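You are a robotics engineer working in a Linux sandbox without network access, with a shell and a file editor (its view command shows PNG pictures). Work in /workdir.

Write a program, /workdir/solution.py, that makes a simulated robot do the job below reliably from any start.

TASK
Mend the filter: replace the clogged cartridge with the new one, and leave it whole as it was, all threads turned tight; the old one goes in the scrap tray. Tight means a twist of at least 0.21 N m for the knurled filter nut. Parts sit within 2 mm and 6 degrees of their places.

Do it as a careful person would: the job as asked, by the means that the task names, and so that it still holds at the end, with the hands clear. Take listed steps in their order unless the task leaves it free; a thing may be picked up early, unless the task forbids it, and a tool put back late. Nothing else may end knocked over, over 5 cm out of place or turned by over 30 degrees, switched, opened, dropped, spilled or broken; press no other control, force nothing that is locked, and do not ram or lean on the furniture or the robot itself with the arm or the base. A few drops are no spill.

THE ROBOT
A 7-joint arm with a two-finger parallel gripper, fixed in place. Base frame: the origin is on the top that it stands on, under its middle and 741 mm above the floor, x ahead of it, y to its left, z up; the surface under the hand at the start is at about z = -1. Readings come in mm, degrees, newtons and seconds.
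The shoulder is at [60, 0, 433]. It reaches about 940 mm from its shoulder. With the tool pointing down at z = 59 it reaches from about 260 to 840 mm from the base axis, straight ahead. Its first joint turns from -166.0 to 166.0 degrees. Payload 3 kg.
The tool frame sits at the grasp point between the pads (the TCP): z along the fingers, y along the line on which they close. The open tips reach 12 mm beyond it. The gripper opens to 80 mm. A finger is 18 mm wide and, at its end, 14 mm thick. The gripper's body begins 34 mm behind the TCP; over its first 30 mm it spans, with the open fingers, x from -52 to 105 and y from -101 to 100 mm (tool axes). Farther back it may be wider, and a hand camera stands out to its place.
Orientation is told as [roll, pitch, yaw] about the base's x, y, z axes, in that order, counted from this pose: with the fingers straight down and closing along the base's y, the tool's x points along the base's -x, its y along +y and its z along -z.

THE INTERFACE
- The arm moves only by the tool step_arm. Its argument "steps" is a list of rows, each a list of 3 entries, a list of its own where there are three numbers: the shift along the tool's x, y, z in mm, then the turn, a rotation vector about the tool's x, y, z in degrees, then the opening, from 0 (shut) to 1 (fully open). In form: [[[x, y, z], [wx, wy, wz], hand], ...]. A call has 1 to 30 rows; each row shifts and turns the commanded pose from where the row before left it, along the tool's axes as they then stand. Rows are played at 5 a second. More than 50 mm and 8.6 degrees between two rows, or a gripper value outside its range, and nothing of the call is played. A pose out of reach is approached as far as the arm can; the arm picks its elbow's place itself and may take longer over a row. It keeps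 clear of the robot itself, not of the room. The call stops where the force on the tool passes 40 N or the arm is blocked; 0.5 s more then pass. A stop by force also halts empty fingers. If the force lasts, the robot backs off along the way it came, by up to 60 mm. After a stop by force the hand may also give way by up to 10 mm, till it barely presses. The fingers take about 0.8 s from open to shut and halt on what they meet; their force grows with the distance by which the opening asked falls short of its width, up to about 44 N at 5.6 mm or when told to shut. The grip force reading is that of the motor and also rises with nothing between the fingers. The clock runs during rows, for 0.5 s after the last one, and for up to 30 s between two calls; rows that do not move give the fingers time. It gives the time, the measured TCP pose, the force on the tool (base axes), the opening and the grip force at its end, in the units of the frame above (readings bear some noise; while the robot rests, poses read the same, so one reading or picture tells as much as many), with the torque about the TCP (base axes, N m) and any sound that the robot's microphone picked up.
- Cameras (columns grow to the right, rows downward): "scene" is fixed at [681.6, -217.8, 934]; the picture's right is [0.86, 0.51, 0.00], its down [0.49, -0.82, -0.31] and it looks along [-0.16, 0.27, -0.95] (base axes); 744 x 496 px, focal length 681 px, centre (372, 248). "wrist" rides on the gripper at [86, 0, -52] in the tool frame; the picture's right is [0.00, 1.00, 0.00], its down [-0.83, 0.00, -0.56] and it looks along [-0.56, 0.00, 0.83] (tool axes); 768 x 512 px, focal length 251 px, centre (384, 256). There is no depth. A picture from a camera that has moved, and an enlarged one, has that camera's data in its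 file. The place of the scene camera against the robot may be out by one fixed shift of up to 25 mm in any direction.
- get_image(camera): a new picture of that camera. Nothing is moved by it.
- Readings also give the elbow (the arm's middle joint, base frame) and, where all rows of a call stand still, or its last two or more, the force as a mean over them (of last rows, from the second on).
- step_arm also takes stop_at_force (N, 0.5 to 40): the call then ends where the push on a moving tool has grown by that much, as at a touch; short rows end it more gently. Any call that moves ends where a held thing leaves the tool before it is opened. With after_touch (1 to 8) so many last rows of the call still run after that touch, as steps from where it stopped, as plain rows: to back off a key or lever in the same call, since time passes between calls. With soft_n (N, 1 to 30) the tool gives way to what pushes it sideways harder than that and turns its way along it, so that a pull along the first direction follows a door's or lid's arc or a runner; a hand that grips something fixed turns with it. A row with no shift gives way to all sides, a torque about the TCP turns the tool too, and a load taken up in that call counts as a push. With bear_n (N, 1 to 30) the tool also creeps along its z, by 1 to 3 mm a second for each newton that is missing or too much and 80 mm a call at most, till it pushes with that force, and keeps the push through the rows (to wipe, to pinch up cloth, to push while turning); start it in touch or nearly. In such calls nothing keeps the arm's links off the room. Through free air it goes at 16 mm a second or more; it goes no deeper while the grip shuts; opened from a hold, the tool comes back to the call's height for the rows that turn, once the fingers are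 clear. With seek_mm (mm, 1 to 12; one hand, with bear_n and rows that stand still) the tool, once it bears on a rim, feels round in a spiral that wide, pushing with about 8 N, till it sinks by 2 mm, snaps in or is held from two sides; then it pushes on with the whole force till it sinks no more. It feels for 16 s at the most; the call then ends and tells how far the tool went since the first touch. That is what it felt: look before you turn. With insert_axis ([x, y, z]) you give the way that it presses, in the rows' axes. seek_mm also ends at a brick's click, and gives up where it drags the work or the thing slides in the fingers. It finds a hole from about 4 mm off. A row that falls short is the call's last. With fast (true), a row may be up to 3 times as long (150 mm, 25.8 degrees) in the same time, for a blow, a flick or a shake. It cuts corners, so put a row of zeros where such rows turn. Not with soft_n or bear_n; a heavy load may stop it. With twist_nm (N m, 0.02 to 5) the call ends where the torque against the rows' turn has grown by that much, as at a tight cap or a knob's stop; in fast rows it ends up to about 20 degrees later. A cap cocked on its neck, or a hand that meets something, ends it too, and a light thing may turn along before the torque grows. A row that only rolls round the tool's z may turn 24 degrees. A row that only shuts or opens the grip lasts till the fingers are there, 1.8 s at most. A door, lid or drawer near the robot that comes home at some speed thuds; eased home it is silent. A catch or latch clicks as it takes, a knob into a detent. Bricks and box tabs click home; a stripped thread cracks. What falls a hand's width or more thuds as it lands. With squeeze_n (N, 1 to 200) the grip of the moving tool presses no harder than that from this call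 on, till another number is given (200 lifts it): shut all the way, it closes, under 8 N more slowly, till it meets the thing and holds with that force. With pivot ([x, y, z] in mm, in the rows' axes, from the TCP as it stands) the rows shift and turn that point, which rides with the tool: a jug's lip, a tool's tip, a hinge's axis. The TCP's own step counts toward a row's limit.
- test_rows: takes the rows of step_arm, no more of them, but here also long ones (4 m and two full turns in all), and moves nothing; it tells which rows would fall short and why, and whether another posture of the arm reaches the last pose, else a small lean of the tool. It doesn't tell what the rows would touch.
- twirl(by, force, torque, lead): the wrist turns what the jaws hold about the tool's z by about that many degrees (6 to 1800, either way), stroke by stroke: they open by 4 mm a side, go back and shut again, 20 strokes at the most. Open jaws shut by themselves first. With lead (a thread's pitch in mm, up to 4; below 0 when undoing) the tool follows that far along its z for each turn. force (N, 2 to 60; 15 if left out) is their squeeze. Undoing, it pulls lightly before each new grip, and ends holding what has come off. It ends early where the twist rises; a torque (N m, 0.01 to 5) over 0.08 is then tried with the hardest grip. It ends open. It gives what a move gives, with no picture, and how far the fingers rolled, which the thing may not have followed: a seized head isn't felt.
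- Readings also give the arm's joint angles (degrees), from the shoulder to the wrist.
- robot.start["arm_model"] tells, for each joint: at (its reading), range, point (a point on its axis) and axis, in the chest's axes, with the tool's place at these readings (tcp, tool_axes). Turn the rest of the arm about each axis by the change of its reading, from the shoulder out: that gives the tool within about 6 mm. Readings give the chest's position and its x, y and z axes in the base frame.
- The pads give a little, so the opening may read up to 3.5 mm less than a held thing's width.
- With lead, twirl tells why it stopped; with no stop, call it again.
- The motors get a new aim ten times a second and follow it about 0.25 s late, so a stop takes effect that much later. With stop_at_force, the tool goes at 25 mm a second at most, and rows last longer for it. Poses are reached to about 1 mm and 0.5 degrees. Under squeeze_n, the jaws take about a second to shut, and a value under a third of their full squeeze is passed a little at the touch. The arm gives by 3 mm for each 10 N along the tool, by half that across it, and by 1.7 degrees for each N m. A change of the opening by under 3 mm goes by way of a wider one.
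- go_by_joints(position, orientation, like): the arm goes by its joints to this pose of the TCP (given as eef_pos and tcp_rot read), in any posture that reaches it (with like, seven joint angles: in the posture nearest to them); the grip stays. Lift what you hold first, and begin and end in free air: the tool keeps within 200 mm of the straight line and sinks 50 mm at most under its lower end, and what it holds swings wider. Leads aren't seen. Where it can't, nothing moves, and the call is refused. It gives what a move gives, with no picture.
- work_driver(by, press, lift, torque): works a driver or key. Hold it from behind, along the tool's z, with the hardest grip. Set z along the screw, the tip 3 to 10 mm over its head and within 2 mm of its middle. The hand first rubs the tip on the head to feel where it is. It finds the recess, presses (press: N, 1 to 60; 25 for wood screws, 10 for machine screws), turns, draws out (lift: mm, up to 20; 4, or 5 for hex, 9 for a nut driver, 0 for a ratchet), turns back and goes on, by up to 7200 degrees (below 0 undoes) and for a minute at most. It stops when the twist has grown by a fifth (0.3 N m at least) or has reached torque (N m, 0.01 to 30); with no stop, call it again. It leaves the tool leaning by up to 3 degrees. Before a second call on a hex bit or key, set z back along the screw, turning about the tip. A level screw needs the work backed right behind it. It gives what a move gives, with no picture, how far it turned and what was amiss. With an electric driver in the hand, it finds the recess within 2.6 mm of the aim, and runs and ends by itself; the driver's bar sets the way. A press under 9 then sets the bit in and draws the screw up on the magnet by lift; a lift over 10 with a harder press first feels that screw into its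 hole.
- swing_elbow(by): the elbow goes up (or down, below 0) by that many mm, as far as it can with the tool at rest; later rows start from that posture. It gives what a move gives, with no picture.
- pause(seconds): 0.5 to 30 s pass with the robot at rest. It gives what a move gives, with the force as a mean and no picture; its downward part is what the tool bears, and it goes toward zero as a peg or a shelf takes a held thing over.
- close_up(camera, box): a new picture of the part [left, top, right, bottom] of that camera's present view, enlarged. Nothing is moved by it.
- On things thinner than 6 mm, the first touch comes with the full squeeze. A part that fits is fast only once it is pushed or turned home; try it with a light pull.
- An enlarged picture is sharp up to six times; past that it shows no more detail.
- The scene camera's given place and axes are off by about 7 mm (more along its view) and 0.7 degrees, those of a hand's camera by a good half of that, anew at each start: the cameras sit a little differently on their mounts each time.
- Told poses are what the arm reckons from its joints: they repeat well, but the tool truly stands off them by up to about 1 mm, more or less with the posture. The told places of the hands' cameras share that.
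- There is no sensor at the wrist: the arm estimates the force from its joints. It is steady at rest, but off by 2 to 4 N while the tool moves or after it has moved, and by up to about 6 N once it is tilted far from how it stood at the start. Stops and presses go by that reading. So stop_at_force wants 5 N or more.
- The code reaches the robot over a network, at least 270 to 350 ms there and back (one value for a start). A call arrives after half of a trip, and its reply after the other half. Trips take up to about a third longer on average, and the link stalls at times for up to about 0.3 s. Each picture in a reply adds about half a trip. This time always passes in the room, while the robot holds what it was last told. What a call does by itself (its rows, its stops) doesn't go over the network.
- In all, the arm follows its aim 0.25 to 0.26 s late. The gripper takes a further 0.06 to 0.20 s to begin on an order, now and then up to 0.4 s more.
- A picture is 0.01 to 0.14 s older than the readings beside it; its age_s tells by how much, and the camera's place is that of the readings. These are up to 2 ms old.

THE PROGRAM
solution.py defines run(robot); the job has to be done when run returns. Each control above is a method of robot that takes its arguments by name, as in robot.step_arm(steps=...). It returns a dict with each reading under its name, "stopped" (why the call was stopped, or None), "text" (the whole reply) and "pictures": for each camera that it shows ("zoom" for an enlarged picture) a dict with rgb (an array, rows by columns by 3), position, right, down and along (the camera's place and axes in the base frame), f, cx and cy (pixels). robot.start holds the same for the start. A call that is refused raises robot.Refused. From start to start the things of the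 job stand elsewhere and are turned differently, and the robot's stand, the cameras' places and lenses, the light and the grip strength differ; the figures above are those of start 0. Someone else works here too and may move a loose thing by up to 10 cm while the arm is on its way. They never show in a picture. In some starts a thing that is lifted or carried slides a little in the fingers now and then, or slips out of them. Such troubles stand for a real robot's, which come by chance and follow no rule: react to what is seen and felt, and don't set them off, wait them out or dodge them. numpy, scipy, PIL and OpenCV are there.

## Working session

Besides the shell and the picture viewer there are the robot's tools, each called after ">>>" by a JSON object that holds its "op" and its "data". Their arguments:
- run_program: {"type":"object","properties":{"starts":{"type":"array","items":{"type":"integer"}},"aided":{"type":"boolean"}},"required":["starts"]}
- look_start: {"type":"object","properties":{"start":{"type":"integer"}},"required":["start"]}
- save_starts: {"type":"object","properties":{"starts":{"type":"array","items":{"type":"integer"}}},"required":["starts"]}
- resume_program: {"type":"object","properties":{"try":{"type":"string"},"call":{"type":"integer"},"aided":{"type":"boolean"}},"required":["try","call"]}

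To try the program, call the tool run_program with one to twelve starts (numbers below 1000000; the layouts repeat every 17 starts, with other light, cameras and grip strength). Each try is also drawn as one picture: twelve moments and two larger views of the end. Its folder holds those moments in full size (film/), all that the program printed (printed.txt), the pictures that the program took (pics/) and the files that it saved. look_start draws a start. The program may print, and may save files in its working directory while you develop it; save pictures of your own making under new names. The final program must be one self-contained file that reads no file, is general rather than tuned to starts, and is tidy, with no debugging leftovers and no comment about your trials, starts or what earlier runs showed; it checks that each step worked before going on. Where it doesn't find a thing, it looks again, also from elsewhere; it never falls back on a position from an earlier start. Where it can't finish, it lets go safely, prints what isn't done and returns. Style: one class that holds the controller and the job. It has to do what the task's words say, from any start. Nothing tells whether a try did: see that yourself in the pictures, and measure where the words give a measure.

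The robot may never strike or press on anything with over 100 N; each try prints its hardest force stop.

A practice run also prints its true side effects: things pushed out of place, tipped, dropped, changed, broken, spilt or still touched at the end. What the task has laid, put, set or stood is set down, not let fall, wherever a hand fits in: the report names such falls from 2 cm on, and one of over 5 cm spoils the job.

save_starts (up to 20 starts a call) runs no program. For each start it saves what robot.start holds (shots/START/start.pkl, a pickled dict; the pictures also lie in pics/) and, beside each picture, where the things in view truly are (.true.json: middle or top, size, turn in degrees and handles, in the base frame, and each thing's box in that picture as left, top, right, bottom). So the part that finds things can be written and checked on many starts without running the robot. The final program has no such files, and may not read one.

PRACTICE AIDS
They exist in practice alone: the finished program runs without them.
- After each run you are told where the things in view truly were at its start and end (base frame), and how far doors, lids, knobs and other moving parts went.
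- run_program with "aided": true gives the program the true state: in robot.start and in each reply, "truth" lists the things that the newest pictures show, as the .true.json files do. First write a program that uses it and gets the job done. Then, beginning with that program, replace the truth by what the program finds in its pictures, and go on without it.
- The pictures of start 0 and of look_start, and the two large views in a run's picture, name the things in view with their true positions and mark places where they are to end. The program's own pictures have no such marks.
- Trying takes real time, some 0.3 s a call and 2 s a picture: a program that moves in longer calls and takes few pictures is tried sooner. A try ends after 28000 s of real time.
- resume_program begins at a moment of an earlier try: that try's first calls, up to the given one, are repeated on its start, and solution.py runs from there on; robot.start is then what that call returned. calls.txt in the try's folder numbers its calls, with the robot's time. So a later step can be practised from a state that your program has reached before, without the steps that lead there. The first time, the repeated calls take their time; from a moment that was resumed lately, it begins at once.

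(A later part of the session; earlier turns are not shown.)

```bash
cd /workdir && sed -n 480,900p solution.py
```

```text
def without(view, points):
    """The view with the outline of these points hidden."""
    hidden = view.hidden.copy()
    ahead = points[(points - view.eye) @ view.axes[:, 2] > 20]
    if len(ahead):
        fill_hull(hidden, project(view, ahead), 1)
    return view._replace(hidden=hidden)


def sightings_of(part, first, second):
    """The places where both views show something of the part's colour and about its size."""
    size = 2 * radius_of(part) * max(length_of(part), 1.5 * radius_of(part))
    places = []
    for a, b in product(patches(first, part.colour), patches(second, part.colour)):
        place, miss = triangulate(first, a.mean(axis=0), second, b.mean(axis=0))
        areas = [cv2.contourArea(outline) * ((place - view.eye) @ view.axes[:, 2]) ** 3
                 / distance(place, view.eye) / view.f ** 2 for view, outline in ((first, a), (second, b))]
        if miss < 12 and -60 < place[2] < 160 and 0.12 * size < min(areas) and max(areas) < 3.5 * size:
            way = (first.eye + second.eye) / 2 - place
            places.append(place + way * max(0, TABLE_Z + 8 - place[2]) / way[2])
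    return places


def find_filter(first, second):
    """Where the rod of the shut filter stands. A drawing of it doesn't fit from two sides."""
    rod, best = None, 0.55
    for place in sightings_of(COVER, first, second):
        pose = Pose(place - length_of(COVER) / 2 * UP, UP)
        pose = fit_pose([first, second], SHUT_FILTER, pose, 30, 0.01, ((14, True),) + ROUGH)
        score = min(colour_match(view, SHUT_FILTER, pose) for view in (first, second))
        if score > best and abs(pose.foot[2] - COVER.seat) < 30:
            rod, best = pose.foot[:2], score
    return rod


def filter_base(views, rod):
    """Points that fill the filter's base and rod; the red plugs tell which way the base faces."""
    origin = np.r_[rod, 0]
    probes = np.vstack([plug + lattice((-4, -4, 0), (4, 4, 0), 2) for plug in RED_PLUGS])
    axes = max((turned_axes(yaw) for yaw in range(0, 360, 2)), key=lambda axes: sum(
        (sample(view.colours, project(view, [origin + probes @ axes.T])) == RED).sum() for view in views))
    boxes = FILTER_BASE + (((-4, -4, 23), (4, 4, ROD_TOP_Z)), ((-18, -18, 31), (18, 18, 31)))
    return origin + np.vstack([lattice(*box, 10) for box in boxes]) @ axes.T


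def find_leaflet(first, second):
    """Points that cover the leaflet's leaning face, found from the print that both views show; none if it is absent."""
    detector = cv2.SIFT_create(contrastThreshold=0.015)
    (a, a_codes), (b, b_codes) = (
        detector.detectAndCompute(cv2.convertScaleAbs(view.rgb[..., 1]), 1 - view.hidden) for view in (first, second))
    if not (a and b):
        return np.empty((0, 3))
    pairs = cv2.BFMatcher(crossCheck=True).match(a_codes, b_codes)
    points, miss = triangulate(first, [a[pair.queryIdx].pt for pair in pairs],
                               second, [b[pair.trainIdx].pt for pair in pairs])
    points = points[(miss < 2.5) & (points[:, 2] > 10) & (points[:, 2] < LEAFLET_TOP_Z)]
    face = np.empty((0, 3))
    for trio in np.random.default_rng(0).choice(points, (400, 3)) if len(points) else ():
        normal = unit(np.cross(trio[1] - trio[0], trio[2] - trio[0]))
        near = points[np.abs((points - trio[0]) @ normal) < 3]
        if len(near) > len(face) and 0.1 < abs(normal[2]) < 0.8:
            face = near
    if len(face) < 15:
        return face[:0]
    middle = face.mean(axis=0)
    normal = np.linalg.svd(face - middle)[2][2]
    along = unit(np.cross(UP, normal))
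    slope = np.cross(normal, along)
    spread = (face - middle) @ along
    extra = max(40, LEAFLET_WIDTH - np.ptp(spread))
    grid = lattice((spread.min() - extra, -middle[2]), (spread.max() + extra, LEAFLET_TOP_Z - middle[2]), 12)
    return middle + grid @ [along, slope / slope[2]]


def find_tray(view):
    for outline in patches(view, RED):
        rim = at_height(view, outline, TRAY_RIM_Z - 2)[:, :2].astype(np.float32)
        middle, size, yaw = cv2.minAreaRect(rim)
        if size[0] < size[1]:
            size, yaw = size[::-1], yaw + 90
        if np.abs(size - TRAY_SIZE).max() < 10 and cv2.contourArea(cv2.convexHull(rim)) > 0.88 * np.prod(size):
            return Tray(np.r_[middle, 0], turned_axes(yaw))
    return None


def bare_spots(views, rod):
    """Spots of bare table round the filter, and how far each lies from the table's edge."""
    cell = 4
    ticks = np.arange(-440, 441, cell)
    grid = np.dstack([*np.meshgrid(rod[0] + ticks, rod[1] + ticks), np.full((len(ticks),) * 2, TABLE_Z)])
    smooth = np.zeros(grid.shape[:2], bool)
    for view in views:
        pixels = project(view, grid)
        shade = np.log(8 + sample(cv2.GaussianBlur(view.rgb.mean(axis=2), (0, 0), 1), pixels, cv2.INTER_LINEAR))
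        busy = (np.abs(ndimage.gaussian_laplace(shade, 1)) > 0.016) | (sample(view.colours, pixels) != PLAIN)
        smooth |= ~ndimage.binary_dilation(busy | (sample(view.hidden, pixels, outside=1) > 0), iterations=3)
    regions, _ = ndimage.label(smooth)
    between = np.clip(grid[..., :2] @ rod / (rod @ rod), 0, 1)[..., None] * rod  # robot and filter share the table
    table = np.isin(regions, regions[smooth & (distance(grid[..., :2], between) < 100)])
    outline = np.zeros(table.shape, np.uint8)
    if table.any():
        fill_hull(outline, np.argwhere(table)[:, ::-1], 1)
    spots = ndimage.distance_transform_edt(table) * cell > 14
    spots[np.arange(len(ticks)) % 3 > 0] = spots[:, np.arange(len(ticks)) % 3 > 0] = False
    return grid[spots], ndimage.distance_transform_edt(outline)[spots] * cell


class FilterJob:
    """The controller and the job.

    InterruptedError tells of a mishap, after which a step is begun anew; RuntimeError that the job can't go on.
    """

    def __init__(self, robot):
        self.robot = robot
        self.reading = robot.start
        self.stance, self.axes = self.measured()  # as commanded
        self.opening = FULL_OPENING
        self.hold = None

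        picture = robot.start["pictures"]["wrist"]
        self.cast = colour_cast(picture["rgb"])
        self.mount = np.zeros(6)
        view = self.view_of(picture)
        self.camera = view._replace(eye=(view.eye - self.stance[:3]) @ self.axes, axes=self.axes.T @ view.axes)

        self.rod = self.tray = self.spots = self.edge_distances = None
        self.leaflet = self.base = np.empty((0, 3))
        self.bad_spots, self.bad_grasps = [], []  # tried in vain
        self.poses = {}  # where each part that is not in the hand was last known to be
        self.strayed = set()  # parts that have left that pose
        self.fallen = set()  # parts that slipped out and have not been set down since

    # Moving

    def measured(self):
        """The stance and the axes of the tool as they read."""
        x, y, z = self.reading["eef_pos"]
        roll, pitch, yaw = self.reading["tcp_rot"]
        winding = np.degrees(np.arctan2(y, x)) - self.reading["joint angles"][6]
        if abs(self.reading["joint angles"][4]) > 100:
            winding -= self.reading["joint angles"][4]
        stance = np.array([x, y, z, pitch, yaw + 360 * round((winding - yaw) / 360)])
        return stance, Rotation.from_euler("xyz", [roll, pitch, yaw], degrees=True).as_matrix() @ FINGERS_DOWN

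    def rows_through(self, stances):
        rows, position, axes = [], self.stance[:3], self.axes
        for stance in stances:
            turn = Rotation.from_matrix(axes.T @ tool_axes(*stance[3:])).as_rotvec(degrees=True)
            shift = (stance[:3] - position) @ axes
            rows.append([shift.round(4).tolist(), turn.round(4).tolist(), float(self.opening / FULL_OPENING)])
            position, axes = stance[:3], tool_axes(*stance[3:])
        return rows

    def move(self, *stances, step=25, turn=7.5, **options):
        """Moves through the stances. Tells whether a touch or a twist that the options ask for ended the move."""
        path = subdivide([self.stance, *stances], step, turn)
        for first in range(0, len(path), 30):
            leg = path[first:first + 30]
            self.reading = self.robot.step_arm(steps=self.rows_through(leg), **options)
            stopped = self.reading["stopped"]
            reached, axes = self.measured()
            if stopped and "row's line" in stopped:
                way = leg[-1] - self.stance
                self.stance = self.stance + way * ((reached - self.stance) @ way) / max(way @ way, 1e-9)
                self.axes = tool_axes(*self.stance[3:])
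            elif stopped or "out of reach" in self.reading["text"] or distance(reached, leg[-1]) > 4:
                self.stance, self.axes = reached, axes
            else:
                self.stance = leg[-1] + DRIFT_GAIN * (reached - leg[-1])
                both = Rotation.from_matrix([tool_axes(*leg[-1][3:]), axes])
                self.axes = both.mean([1 - DRIFT_GAIN, DRIFT_GAIN]).as_matrix()
            self.check_hold()
            if stopped and options:
                return True
            if stopped or distance(reached, leg[-1]) > 10:
                raise InterruptedError(f"the arm fell short ({stopped or 'out of reach'})")
        return False

    def move_to_height(self, z, **options):
        return self.move(np.r_[self.stance[:2], z, self.stance[3:]], **options)

    def feel_down(self, z, beyond=0.0, step=3):
        """Sinks to height z, or farther by `beyond`, till the hand touches. Tells whether it did.

        The estimated force may feign a touch, so one that comes early is tried again.
        """
        for force in (TOUCH_N, TOUCH_N + 2, TOUCH_N + 3):
            touched = self.move_to_height(z - beyond, step=step, stop_at_force=force)
            if not touched or self.stance[2] < z + 2.5:
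                break
        return touched

    def roll_to(self, yaw, rise=0.0, turn=20, **options):
        return self.move(np.r_[self.stance[:4], yaw] + rise * RISE, turn=turn, **options)

    def stay(self, **options):
        row = [[0, 0, 0], [0, 0, 0], float(self.opening / FULL_OPENING)]
        self.reading = self.robot.step_arm(steps=[row], **options)

    def set_opening(self, opening):
        self.opening = opening
        self.stay()

    def hand_boxes(self, opening):
        """The fingers, the gripper's body, the wrist and the camera, as boxes in the tool's frame."""
        eye = remounted(self.camera, self.mount).eye
        return np.array([*finger_boxes(opening), ((-35, -102, -105), (35, 102, -35)), ((-52, -55, -270), (52, 55, -50)),
                         (eye + (-14, -18, -30), eye + (12, 18, 10)), ((0, -22, -115), eye + (30, 22, -10))])

    def moving_boxes(self):
        if self.hold is None:
            return self.hand_boxes(self.opening)
        surface = surface_of(self.hold.part, self.hold.pose)
        return np.array([*self.hand_boxes(self.hold.width), (surface.min(axis=0), surface.max(axis=0))])

    def obstacles(self, but=None):
        things = [surface_of(part, pose) for part, pose in self.poses.items() if part not in (but, *self.strayed)]
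        return np.vstack([self.leaflet, self.base, *things] + ([walls_of(self.tray)] if self.tray else []))

    def travel(self, target):
        """Goes to the stance, or as close above it as is clear. A held part is kept as low as the way allows."""
        boxes, points = self.moving_boxes(), self.obstacles()
        route = [self.stance, np.r_[target[:2], self.stance[2], target[3:]]]
        if distance(*route) > 25:
            route[1:1] = [np.r_[stance[:3], 0, stance[4]] for stance in route]  # the hand leans only at either end
        path = np.vstack([self.stance, subdivide(route, 9, 5)])
        heights = np.array([clear_height(boxes, stance, points) for stance in path])
        end = np.r_[target[:2], max(target[2], heights[-1]), target[3:]]
        if self.hold is None and len(path) > 3:
            heights = np.maximum(heights, np.linspace(self.stance[2], end[2], len(path)).clip(TRAVEL_Z))
        heights = np.minimum(np.maximum.accumulate(heights).clip(self.stance[2]),
                             np.maximum.accumulate(heights[::-1])[::-1].clip(end[2]))
        order = np.arange(len(path))
        path[:, 2] = (heights - 22 * np.abs(order[:, None] - order)).max(axis=1)
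        if path[0, 2] > self.stance[2] + 5:
            self.move(path[0], step=18)
        self.move(*path, end, step=28 if self.hold else 40)

    def in_reach(self, stance):
        """Whether the arm is likely to get to the stance, with its forearm clear of the leaflet and the wall."""
        wrist = wrist_of(stance)
        return (distance(wrist, SHOULDER) < 790 and min(np.hypot(*wrist[:2]), np.hypot(*stance[:2])) > 270
                and max(wrist[1], stance[1]) < self.rod[1] + ROOM_TO_THE_LEFT and strain_of(stance) < 25
                and (distance(self.leaflet, wrist) > 60 + 3 * abs(stance[3])).all())

    def untwist(self):
        """Brings the arm back into its first posture if its upper arm or forearm has turned over."""
        home = self.robot.start
        if np.abs(self.reading["joint angles"])[[2, 4]].max() > 100:
            position = [*home["eef_pos"][:2], LEAFLET_TOP_Z + 130]
            with suppress(InterruptedError):
                self.travel(np.r_[position, 0, self.stance[4]])
            with suppress(self.robot.Refused):
                self.reading = self.robot.go_by_joints(position=position, orientation=[0, 0, 0],
                                                       like=home["joint angles"])
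                self.stance, self.axes = self.measured()

    def best_in_reach(self, options):
        """Of options (merit, stance, ...), the rest of the best one that the arm can come down to, or None."""
        failed = []
        for _, stance, *rest in sorted(options, key=lambda option: -option[0]):
            if len(failed) < 30 and all(distance(stance[:3], other[:3]) > 50 or distance(stance[3:], other[3:]) > 6
                                        for other in failed):
                above = np.r_[stance[:2], max(stance[2], TRAVEL_Z), stance[3:]]
                rows = self.rows_through(subdivide([self.stance, above, stance], 80, 25))
                if "would fall short" not in self.robot.test_rows(steps=rows):
                    return (stance, *rest)
                failed.append(stance)
        return None

    # Seeing

    def view_of(self, picture):
        rgb = (picture["rgb"] / self.cast).astype(np.float32)
        axes = Rotation.from_matrix(np.column_stack([picture[key] for key in ("right", "down", "along")])).as_matrix()
        view = View(rgb, classify(rgb), np.zeros(rgb.shape[:2], np.uint8), np.array(picture["position"]), axes,
                    picture["f"], np.array([picture["cx"], picture["cy"]]) - 0.5)
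        view = remounted(view, self.mount)
        stance, tool = self.measured()
        for box in (*finger_boxes(self.reading["width"] - 1), ((-35, -102, -60), (35, 102, -35))):
            fill_hull(view.hidden, project(view, stance[:3] + corners_of(box) @ tool.T), 1)
        return view

    def look(self):
        return self.view_of(self.robot.get_image(camera="wrist")["pictures"]["wrist"])

    def look_closely(self, point, radius):
        """An enlarged view of all within `radius` of the point."""
        stance, tool = self.measured()
        camera = remounted(self.camera, self.mount)
        pixels = project(camera, (point - stance[:3]) @ tool + np.outer([-radius, radius], camera.axes[:, 1]))
        size = np.array(camera.colours.shape[::-1])
        half = size / 2 * np.clip(distance(*pixels) / size[1], 1 / 6, 1)
        middle = np.clip(pixels.mean(axis=0), half, size - half)
        box = np.r_[middle - half, middle + half].round().astype(int).tolist()
        return self.view_of(self.robot.close_up(camera="wrist", box=box)["pictures"]["zoom"])

    def views_from(self, place, offsets, look):
        """The views that `look` gives from stances about a place, as far as the arm gets there."""
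        for offset in offsets:
            stance = np.r_[place[:2], 0, 0, 0] + offset
            away = np.hypot(*stance[:2])
            stance[:2] *= np.clip(away, 380, 790) / away
            if self.rod is not None:
                stance[1] = min(stance[1], self.rod[1] + ROOM_TO_THE_LEFT)
            try:
                self.travel(stance)
            except InterruptedError:
                if self.opening == 0:
                    raise
            yield look()

    def confirm(self, part, pose, lean=3):
        """The exact pose of a part that is about in the given one, or None where a close look doesn't show it so."""
        view = self.look_closely(middle_of(part, pose), 0.45 * length_of(part) + 24)
        found = refine_pose(view, part, pose, lean)
        close = distance(found.foot[:2], pose.foot[:2]) < 15 and found.axis @ pose.axis > 0.9
        return found if close and likeness([view], part, found) > 0.55 else None

    def examine(self, part, place):
        """Looks at a place from three sides; the pose of the part if that is what lies there."""
        z = place[2] + length_of(part) / 2 + 60
        yaws = (-70, 40, 150) if self.stance[4] < 40 else (150, 40, -70)
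        views = list(self.views_from(place, [(0, 0, z, 0, yaw) for yaw in yaws],
                                     lambda: self.look_closely(place, 0.45 * length_of(part) + 36)))
        pose, score = identify_pose(views, part, place)
        if part in (NEW, OLD) and pose.axis[2] < 0:
            pose = flipped(part, pose)
        return pose if score > 0.5 else None

    def search(self, part):
        """Finds a part wherever it has got to, looking from ever other places."""
        last = middle_of(part, self.poses[part]) if part in self.poses else np.r_[self.rod, 0]
        alike = [surface_of(other, pose) for other, pose in self.poses.items()
                 if other.colour == part.colour and other not in (part, *self.strayed)]
        known = cKDTree(np.vstack([self.base[self.base[:, 2] < 20], *alike]))
        views, examined = [], []
        for view in self.views_from(last, LOOKOUTS, self.look):
            view = without(view, self.leaflet[self.leaflet[:, 2] > 10])
            places = [place for other in views for place in sightings_of(part, view, other)]
            views.append(view)
            for place in sorted(places, key=lambda place: distance(place, last)):
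                if known.query(place)[0] > 11 and all(distance(place, other) > 15 for other in examined):
                    examined.append(place)
                    pose = self.examine(part, place)
                    if pose:
                        return pose
        raise RuntimeError(f"the {part.name} is nowhere to be seen")

    def locate(self, part):
        """Where the part is now."""
        self.untwist()
        pose = None
        if part in self.poses and part not in self.strayed:
            middle = middle_of(part, self.poses[part])
            yaw = self.stance[4] if distance(middle[:2], self.stance[:2]) < 30 else 0
            hover = (0, 0, middle[2] + length_of(part) / 2 + 40, 0, yaw)
            pose = next(self.views_from(middle, [hover], lambda: self.confirm(part, self.poses[part])))
        if pose is None:
            self.strayed.add(part)
            pose = self.search(part)
            self.strayed.discard(part)
        self.poses[part] = pose
        return pose

    def locate_tray(self):
        place = self.tray.middle if self.tray else self.rod
        for view in self.views_from(place, ((40, 0, 190, 0, 0),) + LOOKOUTS, self.look):
            tray = find_tray(view)
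            if tray:
                self.tray = tray
                return
        raise RuntimeError("the scrap tray is nowhere to be seen")

    def survey(self):
        """Finds the filter and its surroundings, and measures the camera's mount on the filter."""
        views, rod = [], None
        sweep = [(x, y, SURVEY_Z, 0, 0) for x, y in ((0, 0), (60, -80), (60, 150), (180, -200), (180, 0), (180, 200))]
        for view in self.views_from(np.array([np.hypot(*self.stance[:2]), 0]), sweep, self.look):
            rod = find_filter(views[-1], view) if views else None
            views.append(view)
            if rod is not None:
                break
        else:
            raise RuntimeError("the filter is nowhere to be seen")

        overview = list(self.views_from(rod, [(-160, -60, SURVEY_Z, 0, 0), (-70, -30, SURVEY_Z, 0, 0)], self.look))
        self.map_out(overview, rod)
        round_it = [(0, 0, 230, 0, 0), (0, -60, 150, 0, 0)] + [(0, 0, 142, 0, yaw) for yaw in (180, 90, 0, -100)]
        views = list(self.views_from(rod, round_it, lambda: self.look_closely(np.r_[rod, 80], 60)))
        mount, rod = fit_mount(views, rod)
        seat = Pose(np.r_[rod, COVER.seat], UP)
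        if np.mean([colour_match(remounted(view, mount), SHUT_FILTER, seat) for view in views]) < 0.7:
            return False
        self.mount = self.mount + mount
        self.map_out([remounted(view, mount) for view in overview], rod)
        return len(self.spots) > 0

    def map_out(self, views, rod):
        self.rod = rod
        self.poses.update({part: self.seat_of(part) for part in (OLD, KEEPER, COVER, NUT)})
        self.base = filter_base(views, rod)
        self.leaflet = find_leaflet(*views)
        self.tray = find_tray(views[1]) or find_tray(views[0])
        self.spots, self.edge_distances = bare_spots([without(view, self.leaflet) for view in views], rod)

    def seat_of(self, part):
        return Pose(np.r_[self.rod, part.seat], UP)

    def on_rod(self, pose):
        return distance(pose.foot[:2], self.rod) < 5 and pose.foot[2] < ROD_TOP_Z and tilt_of(pose.axis) < 20

    # Taking hold and letting go

    def check_hold(self):
        if self.hold and ("left the tool" in self.reading["text"] or self.reading["width"] < self.hold.width / 2):
            part = self.hold.part
            self.let_go()
```

```bash
cd /workdir && sed -n 900,1331p solution.py
```

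```text
            self.let_go()
            self.strayed.add(part)
            self.fallen.add(part)
            raise InterruptedError(f"the {part.name} slipped out of the fingers")

    def held_pose(self):
        stance, tool = self.measured()
        return Pose(stance[:3] + tool @ self.hold.pose.foot, tool @ self.hold.pose.axis)

    def measure_hold(self):
        """Looks how the part sits in the fingers."""
        pose = self.confirm(self.hold.part, self.held_pose(), lean=10)
        if pose is None:
            raise InterruptedError(f"the {self.hold.part.name} doesn't sit in the fingers as it should")
        stance, tool = self.measured()
        self.hold = self.hold._replace(pose=seen_from(pose, stance[:3], tool))

    def holds_from_above(self):
        part, pose = self.hold.part, self.hold.pose
        return tilt_of(-pose.axis) < 7 and abs(pose.foot[0]) < 5 and -3 < pose.foot[2] - part.grip < 8

    def let_go(self):
        hold = self.hold
        self.poses[hold.part], self.hold = self.held_pose(), None
        self.set_opening(hold.opening)

    def grasps(self, part, pose, rough):
        """The ways to take the part that keep the hand clear, each with its merit for standing the part upright.

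        Rough ones meet it askew or near its edge, and do for getting it out of a corner.
        """
        tilt, heading = tilt_of(pose.axis), heading_of(pose.axis)
        spacing = 15 if rough or not 12 < tilt < 168 else 90 if 55 < tilt < 125 else 180
        yaws = np.arange(-360, 361, spacing) + (heading if 12 < tilt < 168 else 0)
        surface, points = surface_of(part, pose), self.obstacles(but=part)
        points = points[distance(points, pose.foot) < 380]
        waist = part.waist if tilt < 135 else min(part.waist, 14)
        lowest_allowed = 1.5 + (TRAY_FLOOR_Z if within_tray(self.tray, pose.foot) else TABLE_Z)
        if tilt < 12:
            waist, lowest_allowed = part.grip - 5, pose.foot[2] + part.grip - FINGER_TIP
        raises = (0, 6) if rough else (0,)
        pitches = range(-40, 56, 10 if rough else 5)
        for yaw, pitch, play, raised in product(yaws[yaws == np.clip(yaws, *YAW_RANGE)], pitches, (16, 6), raises):
            tool = tool_axes(pitch, yaw)
            sides = np.percentile(surface @ tool[:, 1], [0, 100])
            opening = min(sides[1] - sides[0] + play, FULL_OPENING)
            boxes = self.hand_boxes(opening)
            tcp = pose.foot + waist * pose.axis - (3 + raised) * tool[:, 2]
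            tcp += (sides.mean() - tcp @ tool[:, 1]) * tool[:, 1]
            diagonal = tool @ [np.clip(pitch / 25, -1, 1), 0, -1]  # from the pad's lowest point to its middle
            off_centre = max(0, lowest_allowed - tcp[2] - (corners_of(boxes) @ tool[2]).min()) / diagonal[2]
            stance = np.r_[tcp + off_centre * diagonal, pitch, yaw]
            if off_centre < 7.5 and clearance(boxes, stance, surface) > 1 and self.in_reach(stance):
                swept = (-9, -opening / 2, -30), (9, opening / 2, FINGER_TIP)
                room = clearance(boxes if self.on_rod(pose) else np.array([*boxes, swept]), stance, points)
                if room > 1.5:
                    _, cost = best_release(part, seen_from(pose, stance[:3], tool), boxes)
                    merit = 15 * (tilt < 12 and pitch == 0) + min(room, 12) + play / 3 - cost - off_centre / 2
                    merit -= 0.03 * abs(pitch) + 0.02 * abs(yaw) + 0.5 * strain_of(stance) + raised
                    merit -= sum(40 * (distance(stance, other) < 40) for other in self.bad_grasps)
                    yield merit - 10 * abs(np.sin(np.radians(2 * (yaw - heading)))) * rough, stance, opening, pose

    def plan_grasp(self, part):
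        """The stance and opening with which to take the part, and its pose; None if there is no room for the hand."""
        poses = [self.poses[part]]
        if part in (NEW, OLD) and tilt_of(poses[0].axis) > 60:
            poses.append(flipped(part, poses[0]))
        for rough in (False, True):
            best = self.best_in_reach([grasp for pose in poses for grasp in self.grasps(part, pose, rough)])
            if best:
                return best
        return None

    def drag_clear(self, part):
        """Sets the fingertips on a part that they can't get round, and drags it toward more room."""
        pose, points, boxes = self.poses[part], self.obstacles(but=part), self.hand_boxes(NARROW_OPENING)
        surface, tree = surface_of(part, pose), cKDTree(points)
        top = np.r_[middle_of(part, pose)[:2], surface[:, 2].max()]
        shares = np.linspace(0, 1, 4)
        way = max(circle(0, 40, 24), key=lambda way: sum(tree.query(surface + s * way)[0].min() for s in shares))
        options = []
        for yaw, pitch in product(range(-90, 181, 15), range(-30, 51, 10)):
            tip = tool_axes(pitch, yaw) @ [-9 * np.sign(pitch), 0, FINGER_TIP]
            path = [np.r_[top - tip + share * way, pitch, yaw] for share in shares]
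            room = min(clearance(boxes, stance - 2 * RISE, points) for stance in path)
            if room > 1.5 and self.in_reach(path[0]):
                options.append((min(room, 8) - 0.1 * abs(pitch) - 0.01 * abs(yaw), path[0]))
        best = self.best_in_reach(options)
        if best is None:
            raise RuntimeError(f"the {part.name} lies where the hand can't get at it")
        self.set_opening(NARROW_OPENING)
        self.travel(best[0] + 20 * RISE)
        self.strayed.add(part)
        if self.feel_down(best[0][2], beyond=8):
            self.move_to_height(self.stance[2] - 1.5)
            self.move(self.stance + np.r_[way, 0, 0], step=4, stop_at_force=2.5 * TOUCH_N)
        self.move_to_height(self.stance[2] + 40, step=12)
        self.opening = FULL_OPENING

    def take(self, part):
        """Takes hold of a part that has just been located, and lifts it a little."""
        grasp = self.plan_grasp(part)
        if grasp is None:
            self.drag_clear(part)
            raise InterruptedError(f"the {part.name} had to be dragged clear first")
        stance, self.opening, pose = grasp
        self.bad_grasps.append(stance)
        self.travel(stance + 28 * RISE)
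        if abs(self.reading["width"] - self.opening) > 2:
            self.stay()
        self.feel_down(stance[2], step=10)
        found = self.confirm(part, pose) if self.stance[2] < stance[2] + 3 else None
        if found is None or distance(middle_of(part, found), middle_of(part, pose)) > 6:
            self.strayed.add(part)
            raise InterruptedError(f"the {part.name} isn't where it was seen")
        shift = (middle_of(part, found) - middle_of(part, pose) + stance[:3] - self.measured()[0][:3])[:2]
        if np.hypot(*shift) > 1.2:
            self.move(self.stance + np.r_[shift, 0, 0, 0])
        self.close_on(part, found)
        self.move_to_height(stance[2] + 10, step=5)
        try:
            self.measure_hold()
        except InterruptedError:
            self.feel_down(stance[2])
            self.let_go()
            self.strayed.add(part)
            raise
        self.bad_grasps.clear()

    def close_on(self, part, pose):
        opening = self.opening
        self.set_opening(0)
        if self.reading["width"] < 3:
            self.set_opening(opening)
            self.strayed.add(part)
            raise InterruptedError(f"the fingers missed the {part.name}")
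        stance, tool = self.measured()
        self.hold = Hold(part, seen_from(pose, stance[:3], tool), self.reading["width"], opening)
        del self.poses[part]

    def free_spots(self):
        """Good spots of the table for a part, and their merits: roomy, near the filter and far from the edge."""
        room, _ = cKDTree(self.obstacles()[:, :2]).query(self.spots[:, :2])
        away = np.hypot(*self.spots[:, :2].T)
        merits = (np.minimum(room, 60) / 2 + np.minimum(self.edge_distances, 880 - away).clip(0, 200) / 10
                  - distance(self.spots[:, :2], self.rod) / 20 - np.abs(away - away.clip(380, 770)))
        merits -= sum(60 * (distance(self.spots, spot) < 60) for spot in self.bad_spots)
        best = []
        for index in np.argsort(-merits):
            if len(best) < 50 and (distance(self.spots[best], self.spots[index]) > 30).all():
                best.append(index)
        return self.spots[best], merits[best]

    def tray_spots(self):
        offsets = lattice((-20, -10, TRAY_FLOOR_Z), (20, 10, TRAY_FLOOR_Z), 10)
        return self.tray.middle + offsets @ self.tray.axes.T, -np.hypot(*offsets[:, :2].T) / 3

    def room_to_right(self, part, spot, axis, points):
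        """How much room the leaning hand would have to take a part that lies on the spot by its top end."""
        rooms = [0]
        for pitch, turn in ((55, 0), (-30, 180), (-30, -180)):
            stance = np.r_[spot + (radius_of(part) + 3) * UP, pitch, heading_of(axis) + turn]
            if YAW_RANGE[0] + 15 < stance[4] < YAW_RANGE[1] - 15 and self.in_reach(stance):
                room = clearance(self.hand_boxes(2 * radius_of(part) + 16), stance, points)
                rooms.append(min(room, 15) - strain_of(stance))
        return max(rooms)

    def releases(self, pitch, spots, merits):
        """The clear stances of this pitch in which the held part touches one of the spots, each with its merit."""
        part, held = self.hold.part, self.hold.pose
        boxes, points = np.array([*self.hand_boxes(self.hold.opening), self.moving_boxes()[-1]]), self.obstacles()
        for yaw in range(-90, 181, 30):
            tool = tool_axes(pitch, yaw)
            axis = tool @ held.axis
            contact = np.r_[tool[:2] @ middle_of(part, held), (surface_of(part, held) @ tool[2]).min()]
            for spot, merit in zip(spots, merits):
                stance = np.r_[spot - contact, pitch, yaw]
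                room = clearance(boxes, stance, points) if self.in_reach(stance) else 0
                if room > 4:
                    if part is not OLD and 50 < tilt_of(axis) < 150:
                        merit += 3 * self.room_to_right(part, spot, axis, points)
                    yield merit + min(room, 20) - 0.06 * abs(yaw) - strain_of(stance), stance, spot

    def plan_set_down(self, spots, merits):
        """The stance in which the held part touches the best of the spots, and that spot."""
        best_pitch, _ = best_release(self.hold.part, self.hold.pose, self.hand_boxes(self.hold.opening))
        for pitch in (best_pitch, self.stance[3], 0):
            best = self.best_in_reach(self.releases(pitch, spots, merits))
            if best:
                return best
        raise RuntimeError(f"there is no room to set the {self.hold.part.name} down")

    def set_down(self, stance, spot, ground=PLAIN):
        """Sets the held part down on the spot; keeps hold of it and gives False if that turns out not to be free."""
        part = self.hold.part
        self.travel(stance + 14 * RISE)
        view = without(self.look(), surface_of(part, self.held_pose()))
        ring = project(view, [spot + circle(0, radius_of(part) + 9, 60)])
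        colours = sample(view.colours, ring)[sample(view.hidden, ring, outside=1) == 0]
        if (colours != ground).sum() > 0.3 * len(colours) + 2:
            return False
        touched = self.feel_down(stance[2], beyond=8, step=2.5)
        if self.stance[2] > stance[2] + 5:
            self.measure_hold()
            if self.stance[2] + (corners_of(self.moving_boxes()) @ self.axes[2]).min() > spot[2] + 5:
                return False
        self.let_go()
        self.fallen.discard(part)
        if not touched or tilt_of(self.poses[part].axis) > 10:
            self.strayed.add(part)
        else:
            self.poses[part] = Pose(np.r_[self.poses[part].foot[:2], spot[2]], UP)
        self.move_to_height(self.stance[2] + 35, step=12)
        return True

    def put_on_table(self):
        for _ in range(4):
            stance, spot = self.plan_set_down(*self.free_spots())
            self.bad_spots.append(spot)
            if self.set_down(stance, spot):
                self.bad_spots.pop()
                return
        raise RuntimeError(f"there is no free spot for the {self.hold.part.name}")

    # Working at the rod

    def stance_over_rod(self, z):
        """The stance in which the held part stands upright on the rod's axis, with its foot at z."""
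        held = self.hold.pose
        pitch = np.degrees(np.arctan2(held.axis[0], -held.axis[2]))
        return np.r_[np.r_[self.rod, z] - tool_axes(pitch, 0) @ held.foot, pitch, 0]

    def slide_on(self):
        """Lowers the held part along the rod till it rests."""
        part = self.hold.part
        rest = THREAD_START_Z if part is NUT else part.seat
        self.travel(self.stance_over_rod(ROD_TOP_Z))
        self.move(self.stance_over_rod(ROD_TOP_Z + 6), step=8)
        self.measure_hold()
        if tilt_of(-self.hold.pose.axis) > 12:
            raise InterruptedError(f"the {part.name} has turned in the fingers")
        self.move(self.stance + self.stance_over_rod(ROD_TOP_Z + 3) - self.measured()[0])
        for _ in range(4):
            self.move_to_height(self.stance_over_rod(rest - 6)[2], step=3, stop_at_force=TOUCH_N)
            self.measure_hold()
            if self.held_pose().foot[2] < rest + 2.5:
                return
            self.stay(bear_n=8, seek_mm=4)
            self.stance, self.axes = self.measured()
            self.check_hold()
        raise InterruptedError(f"the {part.name} catches on the rod")

    def nut_height(self):
        """The z of the foot of the nut on the rod, seen between the open fingers."""
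        pose = self.confirm(NUT, Pose(np.r_[self.rod, self.poses[NUT].foot[2]], UP), lean=1)
        if pose is None or not self.on_rod(pose):
            self.strayed.add(NUT)
            raise InterruptedError("the filter nut has left the rod")
        self.poses[NUT] = pose
        return pose.foot[2]

    def grip_nut(self, yaw):
        """Takes a new grip on the nut on the rod at this yaw; gives the z of its foot."""
        self.roll_to(yaw)
        height = self.nut_height()
        self.move(np.r_[self.rod, height + NUT.grip, 0, yaw])
        self.close_on(NUT, self.poses[NUT])
        return height

    def reach_round_nut(self):
        self.opening = 2 * radius_of(NUT) + 14
        stance = np.r_[self.rod, self.poses[NUT].foot[2] + NUT.grip, 0, np.clip(self.stance[4], *STROKE)]
        self.travel(stance + 20 * RISE)
        if self.move(stance, stop_at_force=TOUCH_N + 2):
            raise InterruptedError("the fingers met something over the filter nut")

    def lifts_off(self):
        """Pulls lightly on the held nut for as long as it rises; tells whether it has come clear of the rod."""
        start = self.reading["eef_pos"][2]
        reached = -np.inf
        while self.reading["eef_pos"][2] > reached + 1:
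            reached = self.reading["eef_pos"][2]
            if not self.move_to_height(start + 11, step=2, stop_at_force=TOUCH_N + 2):
                return True
        return reached > start + 7

    def unscrew_nut(self):
        """Undoes the nut stroke by stroke, till a light pull lifts it off."""
        self.reach_round_nut()
        for _ in range(20):
            height = self.grip_nut(STROKE[0])
            self.roll_to(STROKE[1])
            if height > THREAD_START_Z - 2 and self.lifts_off():
                self.measure_hold()
                return
            self.let_go()
        raise RuntimeError("the filter nut doesn't come off")

    def nut_withstands(self, twist):
        """Turns the nut on slowly with a new grip; tells whether it resisted with this twist."""
        self.grip_nut(50)
        resisted = self.roll_to(0, turn=3, twist_nm=twist)
        self.let_go()
        return resisted

    def screw_nut(self):
        """Runs the nut down stroke by stroke and turns it tight. Gives False if it binds above the cover."""
        self.reach_round_nut()
        stops = low_strokes = 0
        for _ in range(20):
            low_strokes += self.grip_nut(STROKE[1]) < NUT.seat + 2
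            self.move_to_height(self.stance[2] - 1)
            stops = stops + 1 if self.roll_to(STROKE[0], turn=15, twist_nm=SEATED_NM) else 0
            self.let_go()
            slipping = low_strokes > 5  # more strokes than the last 2 mm of thread take
            if slipping or (stops and low_strokes):
                if self.nut_withstands(LEAST_NM if slipping else TIGHT_NM):
                    self.nut_withstands(FINAL_NM)
                    return True
            elif stops > 1:
                return False
        raise RuntimeError("the filter nut doesn't turn tight")

    # The job. Each step gives True once it sees that its work is done.

    def set_aside(self, part):
        """Gets the part to stand upright on the table."""
        pose = self.locate(part)
        if tilt_of(pose.axis) < 10 and pose.foot[2] < TABLE_Z + 3 and not within_tray(self.tray, pose.foot):
            return True
        if part is NUT and self.on_rod(pose):
            self.unscrew_nut()
        else:
            self.take(part)
        self.put_on_table()
        return False

    def scrap(self, part):
        """Gets the part into the scrap tray; if it has fallen in, it is set down anew."""
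        pose = self.locate(part)
        self.locate_tray()
        if within_tray(self.tray, middle_of(part, pose)) and surface_of(part, pose)[:, 2].min() < TRAY_FLOOR_Z + 4:
            if part not in self.fallen or self.plan_grasp(part) is None:
                return True
        self.take(part)
        for _ in range(3):
            if self.set_down(*self.plan_set_down(*self.tray_spots()), ground=RED):
                return False
            self.locate_tray()
        raise InterruptedError("there is no free spot in the scrap tray")

    def fit(self, part):
        """Gets the part onto its seat on the rod; if it can't be taken from above, it is first stood up elsewhere."""
        pose = self.locate(part)
        if part is NUT and self.on_rod(pose) and pose.foot[2] < THREAD_START_Z + 2.5:
            if self.screw_nut():
                return True
            self.unscrew_nut()
        elif self.on_rod(pose) and pose.foot[2] < part.seat + 3.5:
            self.poses[part] = self.seat_of(part)
            return True
        else:
            self.take(part)
        if self.holds_from_above():
            self.slide_on()
            if part is NUT:
                self.roll_to(STROKE[0], rise=-0.5, turn=7.5)
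            self.let_go()
        else:
            self.put_on_table()
        return False

    def free_hand(self):
        """Sets down whatever is held and rises clear."""
        if self.hold and self.hold.part is NUT and self.on_rod(self.held_pose()):
            self.let_go()
        elif self.hold:
            part = self.hold.part
            self.put_on_table()
            self.strayed.add(part)
        self.travel(np.r_[self.stance[:2], TRAVEL_Z, self.stance[3:]])

    def persist(self, step):
        """Repeats a step till it finds its work done."""
        troubled = False
        for _ in range(ATTEMPTS):
            try:
                if troubled:
                    self.free_hand()
                troubled = False
                if step():
                    return
            except (InterruptedError, self.robot.Refused) as mishap:
                print(f"Trying again: {mishap}.")
                troubled = True
        raise RuntimeError("too many attempts failed")

    def withdraw(self):
        """Leaves nothing in the hand and lifts it clear of the work."""
        with suppress(InterruptedError, RuntimeError, self.robot.Refused):
            self.free_hand()
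        with suppress(InterruptedError, self.robot.Refused):
            if self.hold:
                self.feel_down(TABLE_Z)
                self.let_go()
            self.travel(np.r_[self.stance[:2], SURVEY_Z, 0, 0])

    def run(self):
        steps = [("find the filter", self.survey),
                 ("find the new cartridge", lambda: self.locate(NEW)),
                 ("take off the nut", lambda: self.set_aside(NUT)),
                 ("take off the cover", lambda: self.set_aside(COVER)),
                 ("take off the keeper", lambda: self.set_aside(KEEPER)),
                 ("put the clogged cartridge in the scrap tray", lambda: self.scrap(OLD)),
                 ("fit the new cartridge", lambda: self.fit(NEW)),
                 ("fit the keeper", lambda: self.fit(KEEPER)),
                 ("fit the cover", lambda: self.fit(COVER)),
                 ("screw the nut on tight", lambda: self.fit(NUT)),
                 ("check that the clogged cartridge is still in the tray", lambda: self.scrap(OLD))]
        for number, (_, step) in enumerate(steps):
            try:
                self.persist(step)
            except RuntimeError as reason:
                print(f"Stopped, as {reason}. Not done: {'; '.join(name for name, _ in steps[number:])}.")
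                break
        else:
            print("The filter is mended.")
        self.withdraw()


def run(robot):
    FilterJob(robot).run()
```

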